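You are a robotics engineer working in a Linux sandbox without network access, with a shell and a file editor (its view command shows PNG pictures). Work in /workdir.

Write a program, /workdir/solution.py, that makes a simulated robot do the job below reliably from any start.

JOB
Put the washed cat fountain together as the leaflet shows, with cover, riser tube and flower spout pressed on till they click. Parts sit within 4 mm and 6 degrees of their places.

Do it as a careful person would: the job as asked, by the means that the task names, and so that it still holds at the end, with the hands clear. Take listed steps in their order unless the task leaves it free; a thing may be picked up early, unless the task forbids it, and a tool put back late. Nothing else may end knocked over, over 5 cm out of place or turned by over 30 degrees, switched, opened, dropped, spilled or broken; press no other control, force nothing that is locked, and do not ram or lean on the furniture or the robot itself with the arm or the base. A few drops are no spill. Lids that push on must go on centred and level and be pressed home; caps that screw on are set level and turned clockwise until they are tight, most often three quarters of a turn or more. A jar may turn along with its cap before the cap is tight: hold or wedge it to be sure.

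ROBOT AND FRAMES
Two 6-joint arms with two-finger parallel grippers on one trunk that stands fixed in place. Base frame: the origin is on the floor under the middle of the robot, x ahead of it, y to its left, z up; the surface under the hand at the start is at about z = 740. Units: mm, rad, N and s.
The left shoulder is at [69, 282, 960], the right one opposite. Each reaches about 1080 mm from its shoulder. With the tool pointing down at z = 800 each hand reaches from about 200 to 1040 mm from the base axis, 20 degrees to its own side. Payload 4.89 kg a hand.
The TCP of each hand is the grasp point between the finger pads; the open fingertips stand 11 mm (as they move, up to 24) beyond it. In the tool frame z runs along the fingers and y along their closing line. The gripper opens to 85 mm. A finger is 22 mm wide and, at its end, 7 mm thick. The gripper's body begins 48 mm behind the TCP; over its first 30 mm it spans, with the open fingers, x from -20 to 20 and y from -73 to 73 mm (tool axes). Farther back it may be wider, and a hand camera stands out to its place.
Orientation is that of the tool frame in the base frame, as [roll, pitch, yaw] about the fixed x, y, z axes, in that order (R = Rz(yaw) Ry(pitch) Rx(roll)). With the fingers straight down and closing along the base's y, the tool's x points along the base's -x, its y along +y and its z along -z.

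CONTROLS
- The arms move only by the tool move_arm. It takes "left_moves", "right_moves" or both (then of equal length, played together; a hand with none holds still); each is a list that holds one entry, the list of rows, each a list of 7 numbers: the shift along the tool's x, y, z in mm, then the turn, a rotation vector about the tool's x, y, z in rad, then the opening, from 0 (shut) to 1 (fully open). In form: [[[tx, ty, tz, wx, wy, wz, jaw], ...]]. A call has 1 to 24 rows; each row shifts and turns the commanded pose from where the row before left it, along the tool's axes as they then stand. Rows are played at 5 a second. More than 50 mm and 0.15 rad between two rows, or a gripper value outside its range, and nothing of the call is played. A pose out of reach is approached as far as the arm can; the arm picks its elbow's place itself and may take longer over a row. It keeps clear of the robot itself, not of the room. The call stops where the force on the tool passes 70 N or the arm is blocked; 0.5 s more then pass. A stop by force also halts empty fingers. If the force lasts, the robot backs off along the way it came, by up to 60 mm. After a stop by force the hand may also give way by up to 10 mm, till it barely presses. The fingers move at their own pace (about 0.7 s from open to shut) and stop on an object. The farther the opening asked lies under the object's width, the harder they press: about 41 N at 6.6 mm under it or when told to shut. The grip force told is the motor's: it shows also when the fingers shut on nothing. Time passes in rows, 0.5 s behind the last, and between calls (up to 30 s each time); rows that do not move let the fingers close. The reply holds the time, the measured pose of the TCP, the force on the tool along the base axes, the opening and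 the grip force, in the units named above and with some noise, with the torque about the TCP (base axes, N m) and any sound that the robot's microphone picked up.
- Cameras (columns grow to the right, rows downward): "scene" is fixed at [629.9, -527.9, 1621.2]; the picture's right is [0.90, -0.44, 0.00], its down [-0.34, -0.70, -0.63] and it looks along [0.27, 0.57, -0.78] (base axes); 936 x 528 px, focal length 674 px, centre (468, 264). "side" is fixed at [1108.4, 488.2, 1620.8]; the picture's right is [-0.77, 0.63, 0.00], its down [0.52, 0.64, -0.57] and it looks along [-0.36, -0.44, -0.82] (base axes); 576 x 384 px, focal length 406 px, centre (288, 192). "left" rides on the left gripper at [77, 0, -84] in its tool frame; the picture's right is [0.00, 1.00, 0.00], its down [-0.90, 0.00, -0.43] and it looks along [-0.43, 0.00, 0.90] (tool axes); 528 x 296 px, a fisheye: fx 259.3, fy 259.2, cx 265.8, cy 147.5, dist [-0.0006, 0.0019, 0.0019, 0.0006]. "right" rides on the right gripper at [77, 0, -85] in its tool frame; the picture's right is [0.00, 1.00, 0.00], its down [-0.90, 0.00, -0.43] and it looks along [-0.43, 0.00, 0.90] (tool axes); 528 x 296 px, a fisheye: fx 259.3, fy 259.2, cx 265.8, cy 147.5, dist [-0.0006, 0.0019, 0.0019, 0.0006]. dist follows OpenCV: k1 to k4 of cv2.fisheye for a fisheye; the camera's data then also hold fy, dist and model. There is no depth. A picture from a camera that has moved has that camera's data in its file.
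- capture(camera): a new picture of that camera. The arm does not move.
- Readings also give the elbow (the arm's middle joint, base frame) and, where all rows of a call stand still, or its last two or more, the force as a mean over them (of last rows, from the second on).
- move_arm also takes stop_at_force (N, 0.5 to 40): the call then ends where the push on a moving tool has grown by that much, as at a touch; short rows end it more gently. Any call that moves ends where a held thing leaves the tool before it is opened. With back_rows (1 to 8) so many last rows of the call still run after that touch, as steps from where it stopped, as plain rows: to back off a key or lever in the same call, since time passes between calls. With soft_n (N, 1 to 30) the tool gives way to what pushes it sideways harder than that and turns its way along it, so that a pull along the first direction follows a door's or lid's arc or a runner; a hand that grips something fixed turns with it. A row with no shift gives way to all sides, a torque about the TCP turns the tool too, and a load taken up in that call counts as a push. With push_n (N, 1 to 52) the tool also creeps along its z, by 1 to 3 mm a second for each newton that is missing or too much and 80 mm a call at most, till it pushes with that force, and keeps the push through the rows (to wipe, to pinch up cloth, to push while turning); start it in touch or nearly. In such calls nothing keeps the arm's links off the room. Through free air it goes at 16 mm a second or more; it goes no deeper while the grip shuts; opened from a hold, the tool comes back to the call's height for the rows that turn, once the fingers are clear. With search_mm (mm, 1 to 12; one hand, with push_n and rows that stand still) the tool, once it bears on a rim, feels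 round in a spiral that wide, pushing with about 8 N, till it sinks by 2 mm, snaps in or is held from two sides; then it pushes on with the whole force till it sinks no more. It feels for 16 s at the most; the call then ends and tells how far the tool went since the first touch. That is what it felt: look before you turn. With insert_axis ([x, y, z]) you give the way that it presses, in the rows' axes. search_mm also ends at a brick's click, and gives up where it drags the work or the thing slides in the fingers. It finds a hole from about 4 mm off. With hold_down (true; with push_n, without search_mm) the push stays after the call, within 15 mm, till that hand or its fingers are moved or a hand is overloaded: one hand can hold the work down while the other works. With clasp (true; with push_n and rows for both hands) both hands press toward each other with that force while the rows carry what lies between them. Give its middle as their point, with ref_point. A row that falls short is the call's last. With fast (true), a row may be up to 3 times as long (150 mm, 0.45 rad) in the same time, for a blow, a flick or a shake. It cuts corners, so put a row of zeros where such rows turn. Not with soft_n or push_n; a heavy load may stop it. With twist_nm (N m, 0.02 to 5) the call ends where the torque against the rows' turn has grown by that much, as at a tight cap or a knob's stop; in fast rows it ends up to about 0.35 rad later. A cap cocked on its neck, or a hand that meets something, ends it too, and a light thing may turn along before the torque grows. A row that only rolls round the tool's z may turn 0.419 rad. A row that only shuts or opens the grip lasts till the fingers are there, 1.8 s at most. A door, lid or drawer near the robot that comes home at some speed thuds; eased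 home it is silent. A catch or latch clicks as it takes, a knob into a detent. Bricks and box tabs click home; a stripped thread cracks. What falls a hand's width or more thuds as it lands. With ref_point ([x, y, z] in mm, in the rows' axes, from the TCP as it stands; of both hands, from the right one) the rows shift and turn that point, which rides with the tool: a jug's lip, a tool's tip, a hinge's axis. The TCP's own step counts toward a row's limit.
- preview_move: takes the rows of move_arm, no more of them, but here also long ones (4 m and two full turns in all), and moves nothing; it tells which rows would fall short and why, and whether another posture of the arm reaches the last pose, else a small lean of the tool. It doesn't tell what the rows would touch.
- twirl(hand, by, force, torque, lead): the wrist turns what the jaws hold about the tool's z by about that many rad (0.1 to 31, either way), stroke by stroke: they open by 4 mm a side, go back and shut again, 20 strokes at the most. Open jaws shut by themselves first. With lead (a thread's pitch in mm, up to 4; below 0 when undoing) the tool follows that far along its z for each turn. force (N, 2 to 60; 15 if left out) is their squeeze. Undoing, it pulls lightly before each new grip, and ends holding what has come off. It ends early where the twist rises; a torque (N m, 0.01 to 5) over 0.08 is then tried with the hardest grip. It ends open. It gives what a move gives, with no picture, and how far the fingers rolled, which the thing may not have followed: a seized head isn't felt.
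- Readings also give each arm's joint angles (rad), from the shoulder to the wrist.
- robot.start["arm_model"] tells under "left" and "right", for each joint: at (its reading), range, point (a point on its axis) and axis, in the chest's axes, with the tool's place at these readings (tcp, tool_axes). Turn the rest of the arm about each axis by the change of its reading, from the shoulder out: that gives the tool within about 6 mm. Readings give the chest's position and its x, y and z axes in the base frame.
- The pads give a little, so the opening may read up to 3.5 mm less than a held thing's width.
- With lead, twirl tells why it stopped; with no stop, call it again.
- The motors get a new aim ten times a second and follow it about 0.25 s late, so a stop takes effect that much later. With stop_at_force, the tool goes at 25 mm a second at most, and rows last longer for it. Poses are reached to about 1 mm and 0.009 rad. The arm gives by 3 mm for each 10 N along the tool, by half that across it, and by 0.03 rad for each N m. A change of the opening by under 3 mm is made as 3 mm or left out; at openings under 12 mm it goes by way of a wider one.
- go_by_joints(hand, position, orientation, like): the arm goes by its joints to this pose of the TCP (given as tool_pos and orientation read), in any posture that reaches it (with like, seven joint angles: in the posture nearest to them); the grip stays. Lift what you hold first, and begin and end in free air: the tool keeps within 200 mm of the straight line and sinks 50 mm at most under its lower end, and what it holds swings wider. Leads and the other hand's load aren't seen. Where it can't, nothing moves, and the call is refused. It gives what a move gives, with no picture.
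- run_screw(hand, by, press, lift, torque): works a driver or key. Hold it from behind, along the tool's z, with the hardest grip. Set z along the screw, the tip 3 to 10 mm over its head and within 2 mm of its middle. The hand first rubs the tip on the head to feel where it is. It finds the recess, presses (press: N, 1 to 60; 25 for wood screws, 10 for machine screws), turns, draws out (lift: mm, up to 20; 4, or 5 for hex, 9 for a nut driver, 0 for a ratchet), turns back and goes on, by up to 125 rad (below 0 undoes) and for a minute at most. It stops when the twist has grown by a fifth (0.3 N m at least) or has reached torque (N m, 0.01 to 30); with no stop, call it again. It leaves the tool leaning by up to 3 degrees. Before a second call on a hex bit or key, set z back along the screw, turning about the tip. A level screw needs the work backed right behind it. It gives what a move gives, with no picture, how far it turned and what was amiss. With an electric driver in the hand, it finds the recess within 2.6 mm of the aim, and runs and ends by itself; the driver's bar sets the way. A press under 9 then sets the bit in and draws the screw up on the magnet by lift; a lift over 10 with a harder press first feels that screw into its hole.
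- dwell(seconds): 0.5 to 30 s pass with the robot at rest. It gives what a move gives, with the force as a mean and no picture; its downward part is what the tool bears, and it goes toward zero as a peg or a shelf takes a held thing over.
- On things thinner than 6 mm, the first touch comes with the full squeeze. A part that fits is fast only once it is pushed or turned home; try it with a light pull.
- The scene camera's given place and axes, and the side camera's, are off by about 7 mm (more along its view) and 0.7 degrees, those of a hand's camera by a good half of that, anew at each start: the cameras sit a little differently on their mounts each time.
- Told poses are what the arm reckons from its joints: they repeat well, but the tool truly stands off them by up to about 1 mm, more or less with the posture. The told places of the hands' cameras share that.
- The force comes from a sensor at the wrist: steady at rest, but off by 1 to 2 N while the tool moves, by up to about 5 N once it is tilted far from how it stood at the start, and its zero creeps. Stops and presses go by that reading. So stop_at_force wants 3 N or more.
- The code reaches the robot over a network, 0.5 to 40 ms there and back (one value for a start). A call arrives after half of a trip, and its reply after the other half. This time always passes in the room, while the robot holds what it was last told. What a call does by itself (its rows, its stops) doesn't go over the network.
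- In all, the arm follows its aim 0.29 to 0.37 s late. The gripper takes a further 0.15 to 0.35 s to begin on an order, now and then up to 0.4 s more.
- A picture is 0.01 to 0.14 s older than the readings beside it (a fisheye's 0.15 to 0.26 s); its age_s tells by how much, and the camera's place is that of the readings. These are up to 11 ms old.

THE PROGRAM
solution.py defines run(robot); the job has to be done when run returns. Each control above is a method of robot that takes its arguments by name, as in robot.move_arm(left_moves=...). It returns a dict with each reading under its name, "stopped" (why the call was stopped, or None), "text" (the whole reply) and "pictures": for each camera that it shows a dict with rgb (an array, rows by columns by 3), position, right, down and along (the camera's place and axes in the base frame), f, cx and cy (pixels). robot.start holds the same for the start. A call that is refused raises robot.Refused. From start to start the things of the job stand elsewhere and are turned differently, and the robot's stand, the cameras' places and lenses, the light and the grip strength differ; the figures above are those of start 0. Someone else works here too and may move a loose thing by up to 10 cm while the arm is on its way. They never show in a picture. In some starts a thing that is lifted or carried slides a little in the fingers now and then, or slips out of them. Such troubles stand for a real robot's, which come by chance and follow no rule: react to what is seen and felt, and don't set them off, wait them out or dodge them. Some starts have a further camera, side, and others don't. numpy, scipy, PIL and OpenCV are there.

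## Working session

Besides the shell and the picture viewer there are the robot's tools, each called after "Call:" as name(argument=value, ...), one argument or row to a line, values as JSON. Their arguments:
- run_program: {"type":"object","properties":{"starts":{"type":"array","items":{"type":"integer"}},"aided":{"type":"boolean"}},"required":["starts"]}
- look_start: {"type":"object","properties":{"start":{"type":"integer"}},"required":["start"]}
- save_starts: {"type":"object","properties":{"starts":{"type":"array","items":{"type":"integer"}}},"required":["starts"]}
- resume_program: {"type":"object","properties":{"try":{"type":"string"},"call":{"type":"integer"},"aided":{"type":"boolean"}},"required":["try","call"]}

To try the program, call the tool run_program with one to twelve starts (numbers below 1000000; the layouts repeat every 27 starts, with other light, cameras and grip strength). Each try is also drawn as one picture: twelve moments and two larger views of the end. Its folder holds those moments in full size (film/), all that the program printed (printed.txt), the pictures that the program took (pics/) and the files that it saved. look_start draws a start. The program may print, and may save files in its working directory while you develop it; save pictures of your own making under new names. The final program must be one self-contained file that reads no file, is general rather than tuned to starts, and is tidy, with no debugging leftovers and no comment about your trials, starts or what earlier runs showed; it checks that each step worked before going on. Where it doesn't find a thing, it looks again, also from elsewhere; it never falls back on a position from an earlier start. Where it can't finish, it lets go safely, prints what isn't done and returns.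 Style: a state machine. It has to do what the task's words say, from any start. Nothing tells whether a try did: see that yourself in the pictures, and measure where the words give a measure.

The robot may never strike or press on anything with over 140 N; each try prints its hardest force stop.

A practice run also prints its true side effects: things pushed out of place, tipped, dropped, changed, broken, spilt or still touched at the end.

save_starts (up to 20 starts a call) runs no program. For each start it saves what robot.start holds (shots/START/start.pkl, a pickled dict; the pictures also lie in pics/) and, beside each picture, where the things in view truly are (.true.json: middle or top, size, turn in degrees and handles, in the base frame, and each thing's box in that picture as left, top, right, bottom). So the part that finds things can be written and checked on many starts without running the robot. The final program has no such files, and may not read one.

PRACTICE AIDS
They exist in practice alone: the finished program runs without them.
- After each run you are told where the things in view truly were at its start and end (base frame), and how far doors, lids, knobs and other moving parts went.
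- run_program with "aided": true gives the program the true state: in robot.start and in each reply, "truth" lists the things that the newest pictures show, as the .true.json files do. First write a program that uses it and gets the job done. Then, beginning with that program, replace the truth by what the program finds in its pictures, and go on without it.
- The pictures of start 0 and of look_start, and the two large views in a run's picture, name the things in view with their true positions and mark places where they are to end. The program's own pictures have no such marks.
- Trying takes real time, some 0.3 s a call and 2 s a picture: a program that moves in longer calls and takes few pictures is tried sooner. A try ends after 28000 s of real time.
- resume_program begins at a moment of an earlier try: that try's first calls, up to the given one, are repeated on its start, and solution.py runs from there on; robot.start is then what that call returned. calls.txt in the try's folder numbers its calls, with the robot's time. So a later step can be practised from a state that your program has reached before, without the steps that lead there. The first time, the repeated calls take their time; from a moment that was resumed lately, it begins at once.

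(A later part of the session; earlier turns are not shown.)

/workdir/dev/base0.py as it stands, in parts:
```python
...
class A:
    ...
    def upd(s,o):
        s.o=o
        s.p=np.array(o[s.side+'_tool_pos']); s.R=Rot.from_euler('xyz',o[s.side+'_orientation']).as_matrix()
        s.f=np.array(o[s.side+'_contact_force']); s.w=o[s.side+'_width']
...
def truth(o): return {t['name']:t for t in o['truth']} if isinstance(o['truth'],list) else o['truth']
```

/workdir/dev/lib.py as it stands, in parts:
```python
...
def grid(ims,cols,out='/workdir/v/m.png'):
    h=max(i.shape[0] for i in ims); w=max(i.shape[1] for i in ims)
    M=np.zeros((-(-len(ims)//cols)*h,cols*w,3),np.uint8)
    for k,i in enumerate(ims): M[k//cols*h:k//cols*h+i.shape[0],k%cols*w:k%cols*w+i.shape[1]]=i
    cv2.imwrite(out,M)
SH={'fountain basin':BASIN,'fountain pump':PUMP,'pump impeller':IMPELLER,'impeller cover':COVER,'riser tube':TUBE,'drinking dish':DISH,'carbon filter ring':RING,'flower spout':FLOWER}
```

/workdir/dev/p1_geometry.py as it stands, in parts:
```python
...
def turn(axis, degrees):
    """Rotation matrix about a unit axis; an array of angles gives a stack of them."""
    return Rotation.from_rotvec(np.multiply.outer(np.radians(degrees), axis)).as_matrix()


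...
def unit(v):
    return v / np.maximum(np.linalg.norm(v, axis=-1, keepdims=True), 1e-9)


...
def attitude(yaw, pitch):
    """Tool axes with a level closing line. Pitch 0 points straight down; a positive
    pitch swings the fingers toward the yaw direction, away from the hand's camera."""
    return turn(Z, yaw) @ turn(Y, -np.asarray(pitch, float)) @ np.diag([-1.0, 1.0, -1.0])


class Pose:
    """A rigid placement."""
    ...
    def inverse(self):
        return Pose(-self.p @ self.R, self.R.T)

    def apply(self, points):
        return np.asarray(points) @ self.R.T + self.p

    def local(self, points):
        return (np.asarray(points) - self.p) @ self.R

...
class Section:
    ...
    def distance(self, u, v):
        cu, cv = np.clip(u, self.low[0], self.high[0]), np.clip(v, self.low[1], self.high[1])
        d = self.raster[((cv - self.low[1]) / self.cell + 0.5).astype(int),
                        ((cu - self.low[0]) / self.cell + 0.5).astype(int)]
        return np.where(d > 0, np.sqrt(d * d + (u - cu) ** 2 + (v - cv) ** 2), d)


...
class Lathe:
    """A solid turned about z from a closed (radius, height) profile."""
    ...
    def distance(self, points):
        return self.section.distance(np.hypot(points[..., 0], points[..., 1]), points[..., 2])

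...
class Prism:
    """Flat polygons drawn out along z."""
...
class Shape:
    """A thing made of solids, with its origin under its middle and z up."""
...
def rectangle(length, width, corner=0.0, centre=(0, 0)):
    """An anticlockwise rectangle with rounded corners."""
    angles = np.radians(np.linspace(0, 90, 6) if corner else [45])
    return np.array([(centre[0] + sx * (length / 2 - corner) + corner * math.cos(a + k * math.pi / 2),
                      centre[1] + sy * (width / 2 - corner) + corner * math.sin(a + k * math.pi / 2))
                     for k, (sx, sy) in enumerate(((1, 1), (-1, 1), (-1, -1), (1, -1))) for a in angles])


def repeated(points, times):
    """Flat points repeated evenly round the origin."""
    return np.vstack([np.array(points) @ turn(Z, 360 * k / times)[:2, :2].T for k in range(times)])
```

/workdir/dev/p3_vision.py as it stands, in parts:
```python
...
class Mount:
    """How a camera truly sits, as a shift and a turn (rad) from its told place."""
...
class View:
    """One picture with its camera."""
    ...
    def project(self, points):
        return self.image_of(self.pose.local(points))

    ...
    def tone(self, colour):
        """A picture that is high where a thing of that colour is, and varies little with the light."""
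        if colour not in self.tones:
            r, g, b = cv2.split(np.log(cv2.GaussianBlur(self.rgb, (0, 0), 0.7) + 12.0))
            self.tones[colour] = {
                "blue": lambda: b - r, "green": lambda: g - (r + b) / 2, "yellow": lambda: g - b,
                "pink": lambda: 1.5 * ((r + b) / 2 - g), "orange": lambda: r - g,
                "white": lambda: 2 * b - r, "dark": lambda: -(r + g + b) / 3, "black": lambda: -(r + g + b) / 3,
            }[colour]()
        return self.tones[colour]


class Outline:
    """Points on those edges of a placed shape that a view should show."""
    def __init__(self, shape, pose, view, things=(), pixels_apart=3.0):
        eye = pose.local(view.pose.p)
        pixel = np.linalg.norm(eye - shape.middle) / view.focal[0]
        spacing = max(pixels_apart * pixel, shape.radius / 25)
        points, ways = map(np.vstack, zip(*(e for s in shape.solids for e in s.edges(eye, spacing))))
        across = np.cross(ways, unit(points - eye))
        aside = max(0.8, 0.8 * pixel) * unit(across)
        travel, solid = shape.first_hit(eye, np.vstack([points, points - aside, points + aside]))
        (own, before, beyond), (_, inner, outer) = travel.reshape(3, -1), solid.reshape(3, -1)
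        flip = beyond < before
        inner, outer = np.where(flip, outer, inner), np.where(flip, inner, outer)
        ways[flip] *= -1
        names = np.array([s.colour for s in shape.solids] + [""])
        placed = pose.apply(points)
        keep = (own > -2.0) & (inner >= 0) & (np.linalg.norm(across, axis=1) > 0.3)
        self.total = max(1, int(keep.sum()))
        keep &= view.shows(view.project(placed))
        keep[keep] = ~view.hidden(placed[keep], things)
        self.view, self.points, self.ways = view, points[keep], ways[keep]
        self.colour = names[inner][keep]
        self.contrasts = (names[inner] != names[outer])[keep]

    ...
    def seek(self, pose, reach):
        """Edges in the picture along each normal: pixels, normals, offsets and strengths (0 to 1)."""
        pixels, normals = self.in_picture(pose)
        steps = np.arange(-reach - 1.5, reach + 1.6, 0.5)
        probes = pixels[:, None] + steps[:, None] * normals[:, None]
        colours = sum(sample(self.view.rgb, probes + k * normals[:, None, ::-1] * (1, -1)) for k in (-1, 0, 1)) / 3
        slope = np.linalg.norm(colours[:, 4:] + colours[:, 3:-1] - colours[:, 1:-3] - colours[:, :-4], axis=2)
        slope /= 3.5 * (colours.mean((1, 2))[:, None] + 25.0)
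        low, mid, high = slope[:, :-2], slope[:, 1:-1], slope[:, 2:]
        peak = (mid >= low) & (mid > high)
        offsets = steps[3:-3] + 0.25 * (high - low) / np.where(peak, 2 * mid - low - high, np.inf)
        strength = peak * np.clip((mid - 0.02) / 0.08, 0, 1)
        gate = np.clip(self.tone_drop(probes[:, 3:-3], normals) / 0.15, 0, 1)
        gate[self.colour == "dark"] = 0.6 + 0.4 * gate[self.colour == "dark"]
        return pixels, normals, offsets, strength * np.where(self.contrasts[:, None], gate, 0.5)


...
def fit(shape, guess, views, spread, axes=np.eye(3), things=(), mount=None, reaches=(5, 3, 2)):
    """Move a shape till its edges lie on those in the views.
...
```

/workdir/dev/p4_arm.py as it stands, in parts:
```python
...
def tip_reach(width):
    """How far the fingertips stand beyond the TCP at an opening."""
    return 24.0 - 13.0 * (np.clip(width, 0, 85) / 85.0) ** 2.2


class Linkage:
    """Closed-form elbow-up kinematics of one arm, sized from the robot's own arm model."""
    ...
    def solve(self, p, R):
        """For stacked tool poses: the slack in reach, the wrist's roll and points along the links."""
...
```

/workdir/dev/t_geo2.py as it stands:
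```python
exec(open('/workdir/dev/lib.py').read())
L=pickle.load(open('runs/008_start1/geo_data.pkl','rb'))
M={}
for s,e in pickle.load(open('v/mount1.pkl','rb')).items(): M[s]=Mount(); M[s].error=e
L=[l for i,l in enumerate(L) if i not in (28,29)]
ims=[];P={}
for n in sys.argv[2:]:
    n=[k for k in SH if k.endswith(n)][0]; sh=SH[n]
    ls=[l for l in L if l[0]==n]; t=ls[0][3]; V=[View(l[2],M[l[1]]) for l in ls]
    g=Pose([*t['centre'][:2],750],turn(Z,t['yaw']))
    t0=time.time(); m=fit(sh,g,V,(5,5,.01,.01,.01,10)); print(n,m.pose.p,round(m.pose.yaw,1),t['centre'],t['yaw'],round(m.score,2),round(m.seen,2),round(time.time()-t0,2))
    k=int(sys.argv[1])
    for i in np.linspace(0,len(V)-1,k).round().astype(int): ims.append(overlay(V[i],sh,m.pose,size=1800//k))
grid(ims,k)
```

View /workdir/v/m.png

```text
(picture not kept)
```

```bash
cd /workdir; python3 - <<'E'
import re
s=open('dev/p3_vision.py').read()
s=s.replace("""        return pixels, normals, offsets, strength * np.where(self.contrasts[:, None], gate, 0.5)""",
"""        gate[self.colour == "dark"] = 0.6 + 0.4 * gate[self.colour == "dark"]
        return pixels, normals, offsets, strength * np.where(self.contrasts[:, None], gate, 0.5)""")
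s=s.replace("keep = (own > -2.5) & (inner >= 0)","keep = (own > -2.0) & (inner >= 0)")
open('dev/p3_vision.py','w').write(s)
E
cat > dev/t_dims.py <<'E'
exec(open('/workdir/dev/lib.py').read())
def dims(sh,items):
    "items: (view,pose). prints LS corrections per lathe vertex / prism face"
    rows=[]
    for v,pose in items:
        o=Outline(sh,pose,v,pixels_apart=1.5)
        if len(o.points)<5: continue
        px,n,off,st=o.seek(pose,3)
        w=st*np.exp(-0.5*(off/1.8)**2); k=w.argmax(1); i=np.arange(len(k)); m=off[i,k]; w=w[i,k]
        rad=unit(o.points*[1,1,0]); nrm=np.cross(o.ways,Z)
        d=lambda e:np.sum((v.project(pose.apply(o.points+0.1*e))-px)*n,1)/0.1
        rows.append(np.c_[o.points,o.ways,m,w,d(rad),d(Z),d(nrm*np.sign(np.sum(nrm*rad,1))[:,None])])
    A=np.vstack(rows); r=np.hypot(A[:,0],A[:,1])
    def ls(sel,cols,tag):
        if sel.sum()<8: return
        J=A[sel][:,cols]; m=A[sel,6]; w=A[sel,7]; ww=w.copy()
        for _ in range(6):
            x=np.linalg.solve(J.T@(J*ww[:,None])+np.eye(len(cols))*.5,J.T@(ww*m)); e=m-J@x; ww=w/(1+(e/.5)**2)
        print('  ',tag,'->',x,'n',sel.sum(),'w %.2f'%w.mean(),'rms %.2f'%np.sqrt((ww*e*e).sum()/ww.sum()))
    for s in sh.solids:
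        if isinstance(s,Lathe):
            for (a,z),(a2,z2) in zip(s.profile,np.roll(s.profile,-1,0)):
                ls((abs(r-a)<1e-3)&(abs(A[:,2]-z)<1e-3),[8,9],f'{s.colour} r={a} z={z}')
                if z2>z: ls((abs(A[:,5])>.8)&(A[:,2]>z)&(A[:,2]<z2)&(abs(r-a-(a2-a)*(A[:,2]-z)/(z2-z))<1e-2),[8],f'   flank r={a} z={z}..{z2}')
        else:
            for z in (s.bottom,s.top): ls((abs(A[:,2]-z)<1e-3)&(abs(s.section.distance(A[:,0],A[:,1]))<.4),[10,9],f'{s.colour} prism z={z}')
if __name__=='__main__':
    L=pickle.load(open('runs/008_start1/geo_data.pkl','rb'))
    M={}
    for s,e in pickle.load(open('v/mount1.pkl','rb')).items(): M[s]=Mount(); M[s].error=e
    L=[l for i,l in enumerate(L) if i not in (28,29)]
    for n in sys.argv[1:]:
        n=[k for k in SH if k.endswith(n)][0]; sh=SH[n]; items=[]
        for side in M:
            ls=[l for l in L if l[0]==n and l[1]==side]
            if not ls: continue
            t=ls[0][3]; V=[View(l[2],M[l[1]]) for l in ls]
            m=fit(sh,Pose([*t['centre'][:2],750],turn(Z,t['yaw'])),V,(5,5,.01,.01,.01,10)); print(n,m.pose.p,round(m.pose.yaw,1),round(m.score,2))
            items+=[(v,m.pose) for v in V]
        dims(sh,items)
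E
python3 dev/t_geo2.py 3 basin dish; python3 dev/t_dims.py basin dish pump impeller cover tube spout ring
```

```text
fountain basin [727.84 -70.78 749.99] -100.0 [728.0, -70.0, 779.0] -99.0 0.35 0.9 1.21
drinking dish [ 913.04 -277.83  750.  ] -83.8 [914.0, -278.0, 767.0] -92.0 0.52 0.84 0.32
fountain basin [727.37 -70.32 749.99] -99.8 0.37
fountain basin [728.46 -70.66 749.99] -99.0 0.34
      flank r=80.0 z=0.0..58.0 -> [-0.25] n 100 w 0.85 rms 0.51
   blue r=86.0 z=58.0 -> [-0.15 -1.36] n 2066 w 0.61 rms 0.45
   blue r=83.0 z=58.0 -> [-0.74  0.41] n 2030 w 0.37 rms 0.62
   blue r=78.0 z=6.0 -> [ 0.4  -0.41] n 1832 w 0.10 rms 0.68
   blue prism z=6 -> [-0.14 -0.31] n 527 w 0.41 rms 0.54
   blue prism z=13 -> [-0.2  -0.61] n 960 w 0.38 rms 0.54
drinking dish [ 913.04 -277.83  750.  ] -83.8 0.52
   white r=10.0 z=0.0 -> [-0.65 -0.06] n 22 w 0.82 rms 0.34
   white r=86.0 z=8.0 -> [-0.31 -0.04] n 35 w 0.93 rms 0.42
      flank r=86.0 z=8.0..11.0 -> [-0.34] n 8 w 0.93 rms 0.37
   white r=86.0 z=11.0 -> [-0.69 -0.8 ] n 865 w 0.79 rms 0.29
   white r=75.0 z=11.0 -> [ 0.26 -0.68] n 821 w 0.27 rms 0.37
   white r=73.0 z=3.0 -> [ 0.53 -0.56] n 799 w 0.21 rms 0.31
   white r=15.0 z=3.0 -> [0.21 0.17] n 92 w 0.21 rms 0.34
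      flank r=15.0 z=3.0..35.0 -> [-0.04] n 80 w 0.17 rms 0.38
   white r=15.0 z=35.0 -> [-0.16  0.4 ] n 189 w 0.09 rms 0.62
   white r=10.0 z=35.0 -> [-1.47 -0.49] n 126 w 0.27 rms 0.37
fountain pump [748.64 158.22 750.  ] -80.5 0.72
   dark prism z=0 -> [-0.29 -0.4 ] n 243 w 0.94 rms 0.28
   dark prism z=26 -> [-0.07 -0.45] n 630 w 0.68 rms 0.36
   dark r=8.0 z=26.0 -> [-0.34  0.33] n 20 w 0.69 rms 0.38
   dark r=11.0 z=26.0 -> [-0.02  0.31] n 145 w 0.41 rms 0.46
      flank r=11.0 z=26.0..29.0 -> [-0.11] n 16 w 0.39 rms 0.44
   dark r=11.0 z=29.0 -> [-0.01 -0.36] n 285 w 0.33 rms 0.41
   dark r=8.0 z=29.0 -> [-0.22 -0.43] n 205 w 0.64 rms 0.57
   black r=8.0 z=26.0 -> [-0.34  0.33] n 20 w 0.69 rms 0.38
      flank r=8.0 z=26.0..28.9 -> [-0.48] n 10 w 0.63 rms 0.57
   black r=8.0 z=28.9 -> [-0.23 -0.37] n 205 w 0.65 rms 0.57
pump impeller [790.13 280.32 750.  ] -44.8 0.69
   dark r=6.5 z=0.0 -> [0.3  0.64] n 108 w 0.95 rms 0.30
      flank r=6.5 z=0.0..21.0 -> [0.25] n 130 w 0.92 rms 0.33
   dark r=6.5 z=21.0 -> [ 0.09 -0.98] n 71 w 0.51 rms 0.43
   orange prism z=21.5 -> [-0.12  0.18] n 185 w 0.66 rms 0.37
   orange prism z=29.5 -> [-0.17 -1.09] n 431 w 0.52 rms 0.41
impeller cover [908.44 101.46 750.  ] 121.5 0.59
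   green r=16.0 z=0.0 -> [-0.12  0.32] n 156 w 0.85 rms 0.48
      flank r=16.0 z=0.0..15.5 -> [-0.21] n 96 w 0.91 rms 0.51
   green r=16.0 z=15.5 -> [-0.6 -0.5] n 317 w 0.61 rms 0.48
   green r=4.5 z=15.5 -> [ 0.15 -0.24] n 51 w 0.40 rms 0.60
      flank r=4.5 z=15.5..25.0 -> [0.07] n 58 w 0.35 rms 0.62
   green r=4.5 z=25.0 -> [0.25 0.14] n 89 w 0.39 rms 0.46
riser tube [831.06 245.55 750.  ] -90.5 0.76
   white r=8.0 z=0.0 -> [ 0.04 -0.03] n 186 w 0.91 rms 0.27
      flank r=8.0 z=0.0..51.0 -> [0.] n 412 w 0.85 rms 0.32
   white r=8.0 z=51.0 -> [-0.27 -0.59] n 337 w 0.53 rms 0.61
   white r=4.5 z=51.0 -> [ 0.55 -1.  ] n 112 w 0.17 rms 0.44
      flank r=4.5 z=51.0..59.0 -> [0.27] n 84 w 0.41 rms 0.46
   white r=4.5 z=59.0 -> [ 0.2  -0.93] n 207 w 0.47 rms 0.40
flower spout [915.49 331.49 750.  ] -104.3 0.53
   pink prism z=12 -> [-0.13 -1.12] n 154 w 0.66 rms 0.50
   pink prism z=16 -> [ 0.07 -0.9 ] n 342 w 0.60 rms 0.52
   yellow r=9.0 z=16.0 -> [ 0.22 -1.21] n 58 w 0.63 rms 0.43
      flank r=9.0 z=16.0..23.0 -> [0.14] n 28 w 0.77 rms 0.33
   yellow r=9.0 z=23.0 -> [0.3  0.26] n 86 w 0.59 rms 0.43
      flank r=9.0 z=23.0..26.0 -> [0.81] n 12 w 0.64 rms 0.55
   yellow r=7.0 z=26.0 -> [0.53 0.37] n 84 w 0.47 rms 0.42
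carbon filter ring [ 977.95 -112.43  750.  ] -26.0 0.36
   dark r=16.5 z=0.0 -> [-0.44  0.48] n 108 w 0.68 rms 0.36
   dark r=29.0 z=0.0 -> [-0.47  1.01] n 200 w 0.65 rms 0.41
      flank r=29.0 z=0.0..16.0 -> [-0.51] n 78 w 0.42 rms 0.62
   dark r=29.0 z=16.0 -> [-0.27 -1.29] n 453 w 0.43 rms 0.49
   dark r=16.5 z=16.0 -> [-0.2  -0.05] n 258 w 0.45 rms 0.40
```

View /workdir/v/m.png

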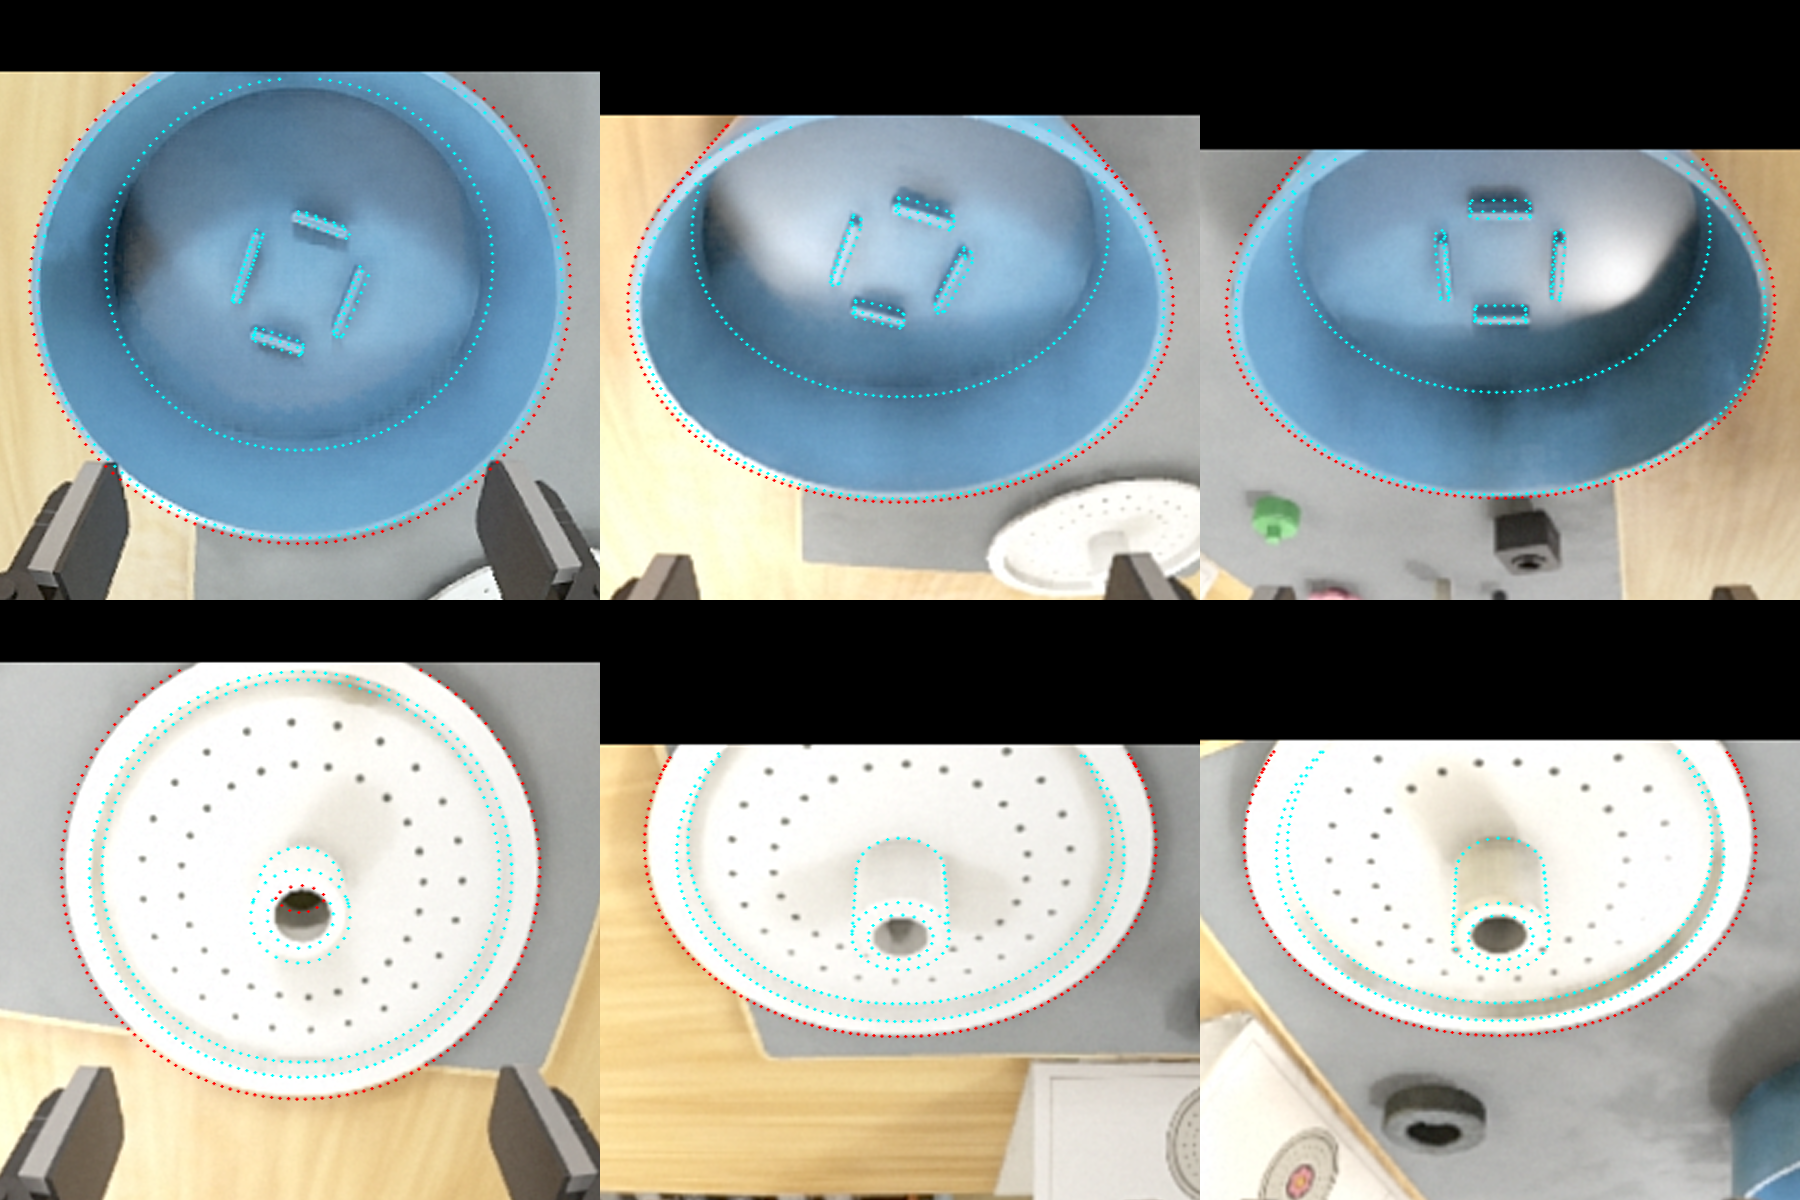

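```bash
cd /workdir; cat > dev/p2_shapes.py <<'E'


def petal(centre, radius, spread):
    a = np.radians(np.linspace(-spread, spread, 14, endpoint=False))
    return np.c_[centre + radius * np.cos(a), radius * np.sin(a)]


BASIN = Shape(
    Lathe("blue", [(0, 0), (79, 0), (85.8, 57.3), (82.4, 58), (74.5, 6), (0, 6)]),
    Prism("blue", [rectangle(2.8, 20, centre=(x, 0)) for x in (-24.8, 24.8)]
          + [rectangle(28, 2.8, centre=(0, y)) for y in (-20.8, 20.8)], 6, 12.8))
PUMP = Shape(
    Prism("dark", [rectangle(43.8, 35.8, 4)], 0, 26),
    Lathe("dark", [(7.8, 26), (11, 26), (11, 29), (7.8, 29)]),
    Lathe("black", [(0, 26), (7.8, 26), (7.8, 28.9), (0, 28.9)]))
IMPELLER = Shape(
    Lathe("dark", [(0, 0.5), (6.8, 0.5), (6.8, 20.3), (0, 20.3)]),
    Prism("orange", [repeated([(10.4, -1.5), (10.4, 1.5), (3.2, 1.5), (1.5, 3.2)], 4)], 21.5, 29))
COVER = Shape(
    Lathe("green", [(11.5, 0.3), (15.8, 0.3), (15.8, 14.2), (14.6, 15.4), (4.7, 15.4), (4.7, 25), (0, 25),
                    (0, 12), (11.5, 12)]))
TUBE = Shape(
    Lathe("white", [(5.3, 0.3), (8, 0.3), (8, 50.6), (4.75, 50.8), (4.75, 58.5), (0, 58.5), (0, 11), (5.3, 11)]))
DISH = Shape(
    Lathe("white", [(8.7, 0), (77, 0), (79, 8), (85.5, 8), (85.4, 10.6), (75.3, 10.6), (73.5, 3), (15, 3),
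                    (15, 35), (8.7, 35)]))
RING = Shape(
    Lathe("dark", [(16.2, 0.6), (28.6, 0.9), (28.6, 15.2), (16.3, 16)]))
FLOWER = Shape(
    Lathe("pink", [(5.3, 0), (12, 0), (12, 11.4), (0, 11.4), (0, 10), (5.3, 10)]),
    Prism("pink", [repeated(petal(16.5, 9.5, 90), 6)], 11.4, 15.4),
    Lathe("yellow", [(0, 15.4), (9.4, 15.4), (9.4, 23.6), (7.5, 26.4), (0, 26.4)]))
E
cat >> dev/p4_arm.py <<'E'

    def body(self, p, R):
        """Spheres (x, y, z, radius) over the links, for stacked tool poses."""
        chain = self.solve(p, R)[2]
        inward = unit(chain[:, 2] - chain[:, 1])
        ends = ((chain[:, 0], chain[:, 1], 10, 56), (chain[:, 1] - 25 * inward, chain[:, 2], 4, 64),
                (chain[:, 2], chain[:, 3], 10, 46), (chain[:, 3] - 20 * inward * -1, chain[:, 4], 4, 46),
                (chain[:, 4], chain[:, 5], 3, 50), (chain[:, 5], p - 150 * R[:, :, 2], 3, 44))
        return np.concatenate([np.dstack([np.linspace(a, b, n, axis=1), np.full((len(p), n), r)])
                               for a, b, n, r in ends], 1)


def finger_spheres(width):
    """Spheres (x, y, z, radius) over both fingers, in the tool's axes."""
    tip, half = tip_reach(width), width / 2
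    one = [(x, half + 3.5, tip - 2.8 - back, 3.5) for x in np.linspace(-8, 8, 5) for back in np.arange(0, 34, 4.5)]
    one += [(x, half + 8, tip - back, 6) for x in (-4, 4) for back in (12, 20, 28)]
    knuckle = np.array([half + 12, tip - 44])
    outer = np.array([half + 22, tip - 58])
    for a, b, r in ((knuckle, (13, -78), 10), (outer, (34 + 0.25 * half, -88), 11)):
        one += [(x, *q, r) for q in np.linspace(a, b, 4) for x in (-9, 9)]
    return np.vstack([one, np.array(one) * (1, -1, 1, 1)])


PALM_SPHERES = np.array(
    [(0, y, -88, 32) for y in (-14, 14)] + [(0, 0, z, 41) for z in (-110, -135)]
    + [(-42, y, z, 19) for y in (-10, 10) for z in (-108, -130)])
CAMERA_SPHERES = np.array([(84, 0, -98, 25), (64, 0, -116, 11), (48, 0, -128, 11)], float)


def hand_spheres(width):
    return np.vstack([finger_spheres(width), PALM_SPHERES, CAMERA_SPHERES])


def carried(spheres, p, R):
    """Spheres given in the tool's axes, placed at stacked tool poses."""
    centres = p[:, None] + spheres[:, :3] @ R.transpose(0, 2, 1)
    return np.dstack([centres, np.broadcast_to(spheres[:, 3], centres.shape[:2])])
E
cat > dev/t_hand.py <<'E'
exec(open('/workdir/dev/lib.py').read())
def load(f):
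    d=json.load(open(f[:-4]+'.json')); d['rgb']=cv2.imread(f)[...,::-1]; return d
def draw(v,S,sc,box):
    im=cv2.resize((255*(v.rgb/255)**0.55).astype(np.uint8)[...,::-1],None,fx=sc,fy=sc,interpolation=cv2.INTER_CUBIC)
    mask=np.zeros(im.shape[:2],np.uint8)
    for s in S:
        d=s[:3]-v.pose.p; L=np.linalg.norm(d)
        if L<s[3]+2: continue
        d/=L; a=unit(np.cross(d,[.1,.2,.9])); b=np.cross(d,a); t=np.linspace(0,6.28,24)[:,None]; al=math.asin(s[3]/L)
        P=v.pose.p+100*(math.cos(al)*d+math.sin(al)*(np.cos(t)*a+np.sin(t)*b))
        if v.pose.local(P)[:,2].min()<1: continue
        cv2.fillPoly(mask,[((v.project(P)+.5)*sc).astype(np.int32)],1)
    cv2.drawContours(im,cv2.findContours(mask,cv2.RETR_LIST,cv2.CHAIN_APPROX_NONE)[0],-1,(0,0,255),1)
    x0,y0,x1,y1=[int(q*sc) for q in box]
    return im[y0:y1,x0:x1]
ims=[]
for s,box in ((4,(600,0,936,528)),(2,(540,0,936,528)),(7,(100,0,436,328)),(5,(0,0,400,328))):
    d=pickle.load(open(f'shots/{s}/start.pkl','rb')); S=[]
    for side in ('left','right'):
        K=Linkage(d['arm_model'][side],np.array(d['chest position']))
        R=Rotation.from_euler('xyz',d[side+'_orientation']).as_matrix()[None]; p=np.array([d[side+'_tool_pos']])
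        S+=[K.body(p,R)[0],carried(hand_spheres(85),p,R)[0]]
    ims.append(draw(View(d['pictures']['scene'],Mount()),np.vstack(S),1.15,box))
for f,w in (('004',85),('022',32)):
    v=View(load(f'runs/00{5 if w==85 else 6}_start0/pics/{f}_left.png'),Mount())
    cam=Pose([77,0,-84],np.array([[0,1,0],[-.903,0,-.43],[-.43,0,.903]]).T); T=v.told@cam.inverse()
    ims.append(draw(v,carried(finger_spheres(w),T.p[None],T.R[None])[0],1.15,(60,100,460,296)))
for f,p,R,w in (('027',[600,120,1020],attitude(-90,0),32),('053',[600,120,1020],attitude(-90,0),0)):
    v=View(load(f'runs/006_start0/pics/{f}_right.png'),Mount())
    ims.append(draw(v,carried(hand_spheres(w),np.array([p],float),R[None])[0],1.15,(80,0,460,296)))
grid(ims[:4],4,'v/a.png');grid(ims[4:],4,'v/b.png');grid([cv2.imread('v/a.png'),cv2.imread('v/b.png')],1)
m=cv2.imread('v/m.png'); cv2.imwrite('v/m.png',m[:960])
E
python3 dev/t_hand.py
```

```text
(no output)
```

View /workdir/v/m.png

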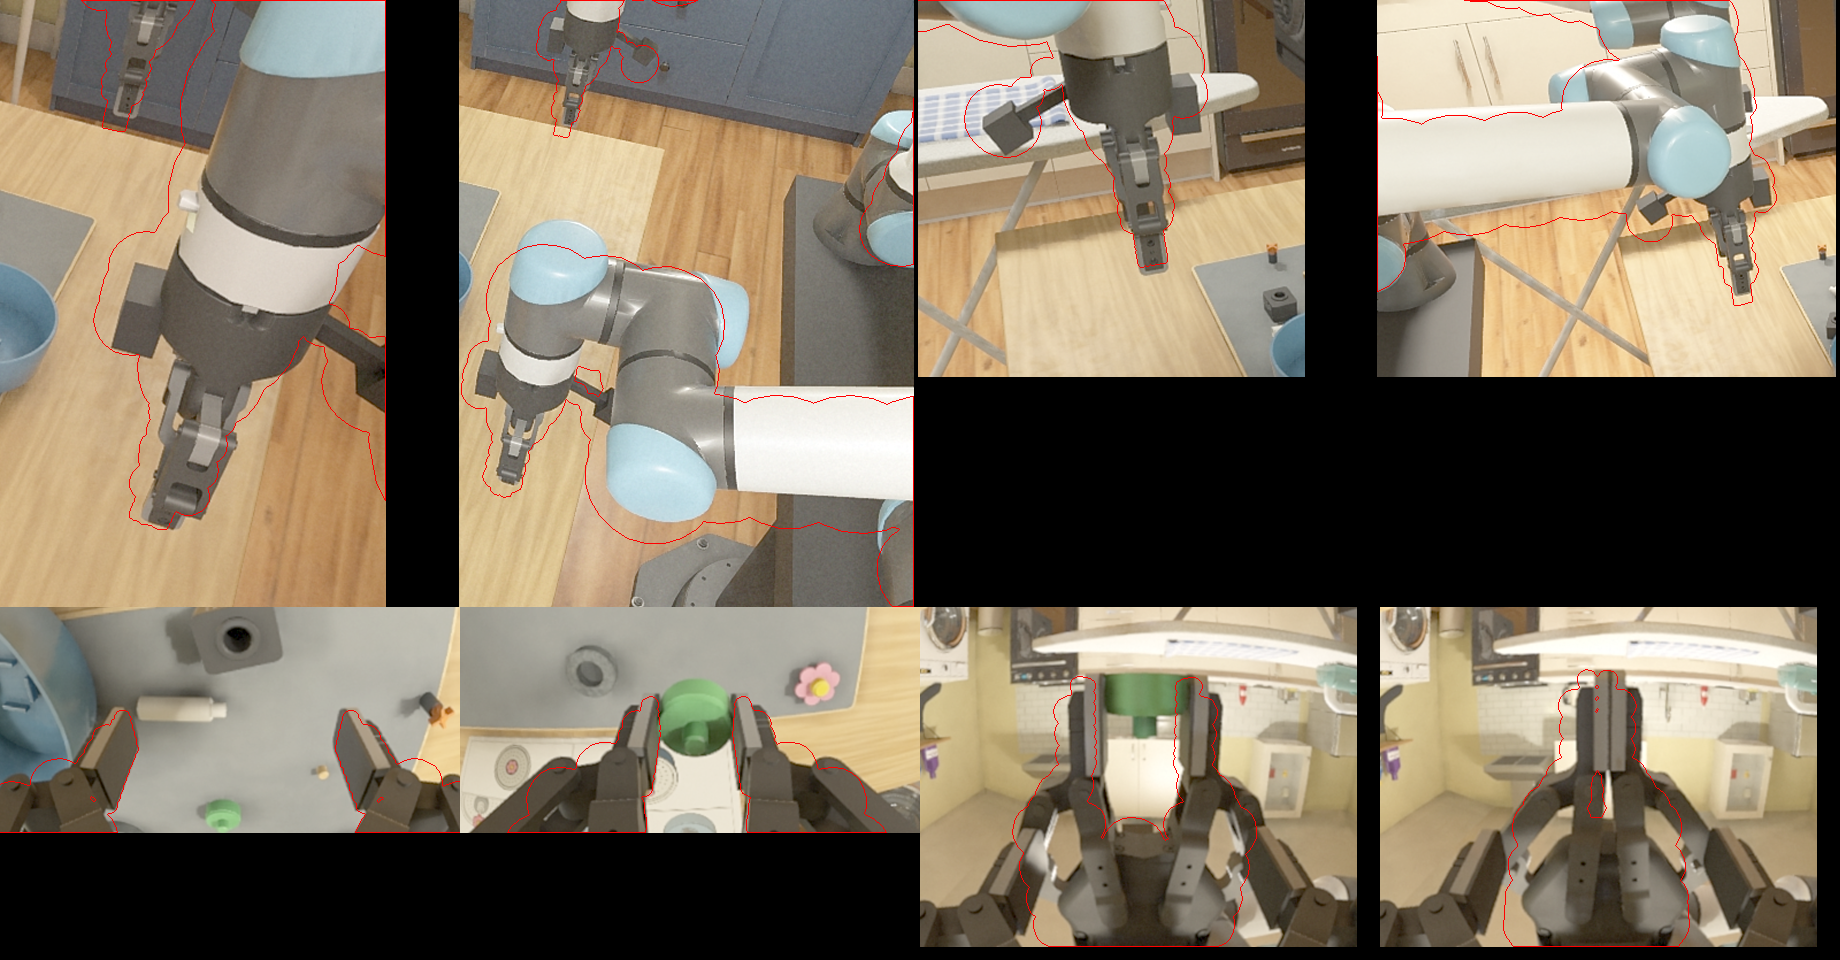

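```bash
cd /workdir; python3 - <<'E'
s=open('dev/p4_arm.py').read()
s=s.replace("""        inward = unit(chain[:, 2] - chain[:, 1])
        ends = ((chain[:, 0], chain[:, 1], 10, 56), (chain[:, 1] - 25 * inward, chain[:, 2], 4, 64),
                (chain[:, 2], chain[:, 3], 10, 46), (chain[:, 3] - 20 * inward * -1, chain[:, 4], 4, 46),
                (chain[:, 4], chain[:, 5], 3, 50), (chain[:, 5], p - 150 * R[:, :, 2], 3, 44))
        return np.concatenate([np.dstack([np.linspace(a, b, n, axis=1), np.full((len(p), n), r)])
                               for a, b, n, r in ends], 1)""",
"""        shoulder, elbow_side, elbow, forearm_end, wrist, centre = self.solve(p, R)[2].transpose(1, 0, 2)
        links = ((shoulder, elbow_side, 10, 56), (elbow_side + 0.15 * (elbow_side - elbow), elbow, 4, 64),
                 (elbow, forearm_end, 10, 46), (forearm_end, wrist, 4, 48),
                 (wrist + 0.25 * (wrist - centre), centre, 3, 48),
                 (centre - 25 * R[:, :, 2], p - 150 * R[:, :, 2], 4, 44))
        return np.concatenate([np.dstack([np.linspace(a, b, n, axis=1), np.full((len(p), n), r)])
                               for a, b, n, r in links], 1)""").replace("        chain = self.solve(p, R)[2]\n","")
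s=s.replace("outer = np.array([half + 22, tip - 58])","outer = np.array([half + 21, tip - 57])").replace("(34 + 0.25 * half, -88)","(44 + 0.3 * half, -82)").replace("(84, 0, -98, 25)","(83, 0, -97, 24)")
open('dev/p4_arm.py','w').write(s)
s=open('dev/p3_vision.py').read()
s=s.replace('''"white": lambda: 2 * b - r, "dark": lambda: -(r + g + b) / 3, "black": lambda: -(r + g + b) / 3,''','''"white": lambda: 2 * np.min([r, g, b], 0) - np.max([r, g, b], 0),
                "grey": lambda: np.min([r, g, b], 0) - np.max([r, g, b], 0),
                "dark": lambda: -np.max([r, g, b], 0), "black": lambda: -np.max([r, g, b], 0),''')
open('dev/p3_vision.py','w').write(s)
E
cat dev/base0.py > solution.py; cat >> solution.py <<'E'
def run(robot):
    T=truth(robot.start)
    H={s:A(robot,s) for s in ('left','right')}
    log=[]
    def both(tl,tr,hold=2):
        n=max(math.ceil(np.linalg.norm(np.array(t)-H[s].p)/45) for s,t in (('left',tl),('right',tr)))+1
        mv={s+'_moves':[[[*map(float,H[s].R.T@(np.array(t)-H[s].p)/n),0,0,0,1]]*n+[[0,0,0,0,0,0,1]]*hold] for s,t in (('left',tl),('right',tr))}
        o=robot.move_arm(**mv)
        for h in H.values(): h.upd(o)
        return o
    def cap(c,o):
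        r=robot.capture(camera=c); T.update(truth(r)); log.append((c,r['pictures'][c],{k:v for k,v in o.items() if k!='pictures'}))
    both([*H['left'].p[:2],1070],[*H['right'].p[:2],1070],0)
    for x,y in ((500,450),(680,330),(820,140)):
        o=both([x,y,1070],[x,-y,1070])
        for c in ('left','right')+(('scene','side') if x==500 else ()): cap(c,o)
    pickle.dump((robot.start,log,T),open('survey.pkl','wb'))
E
```

```text
(no output)
```

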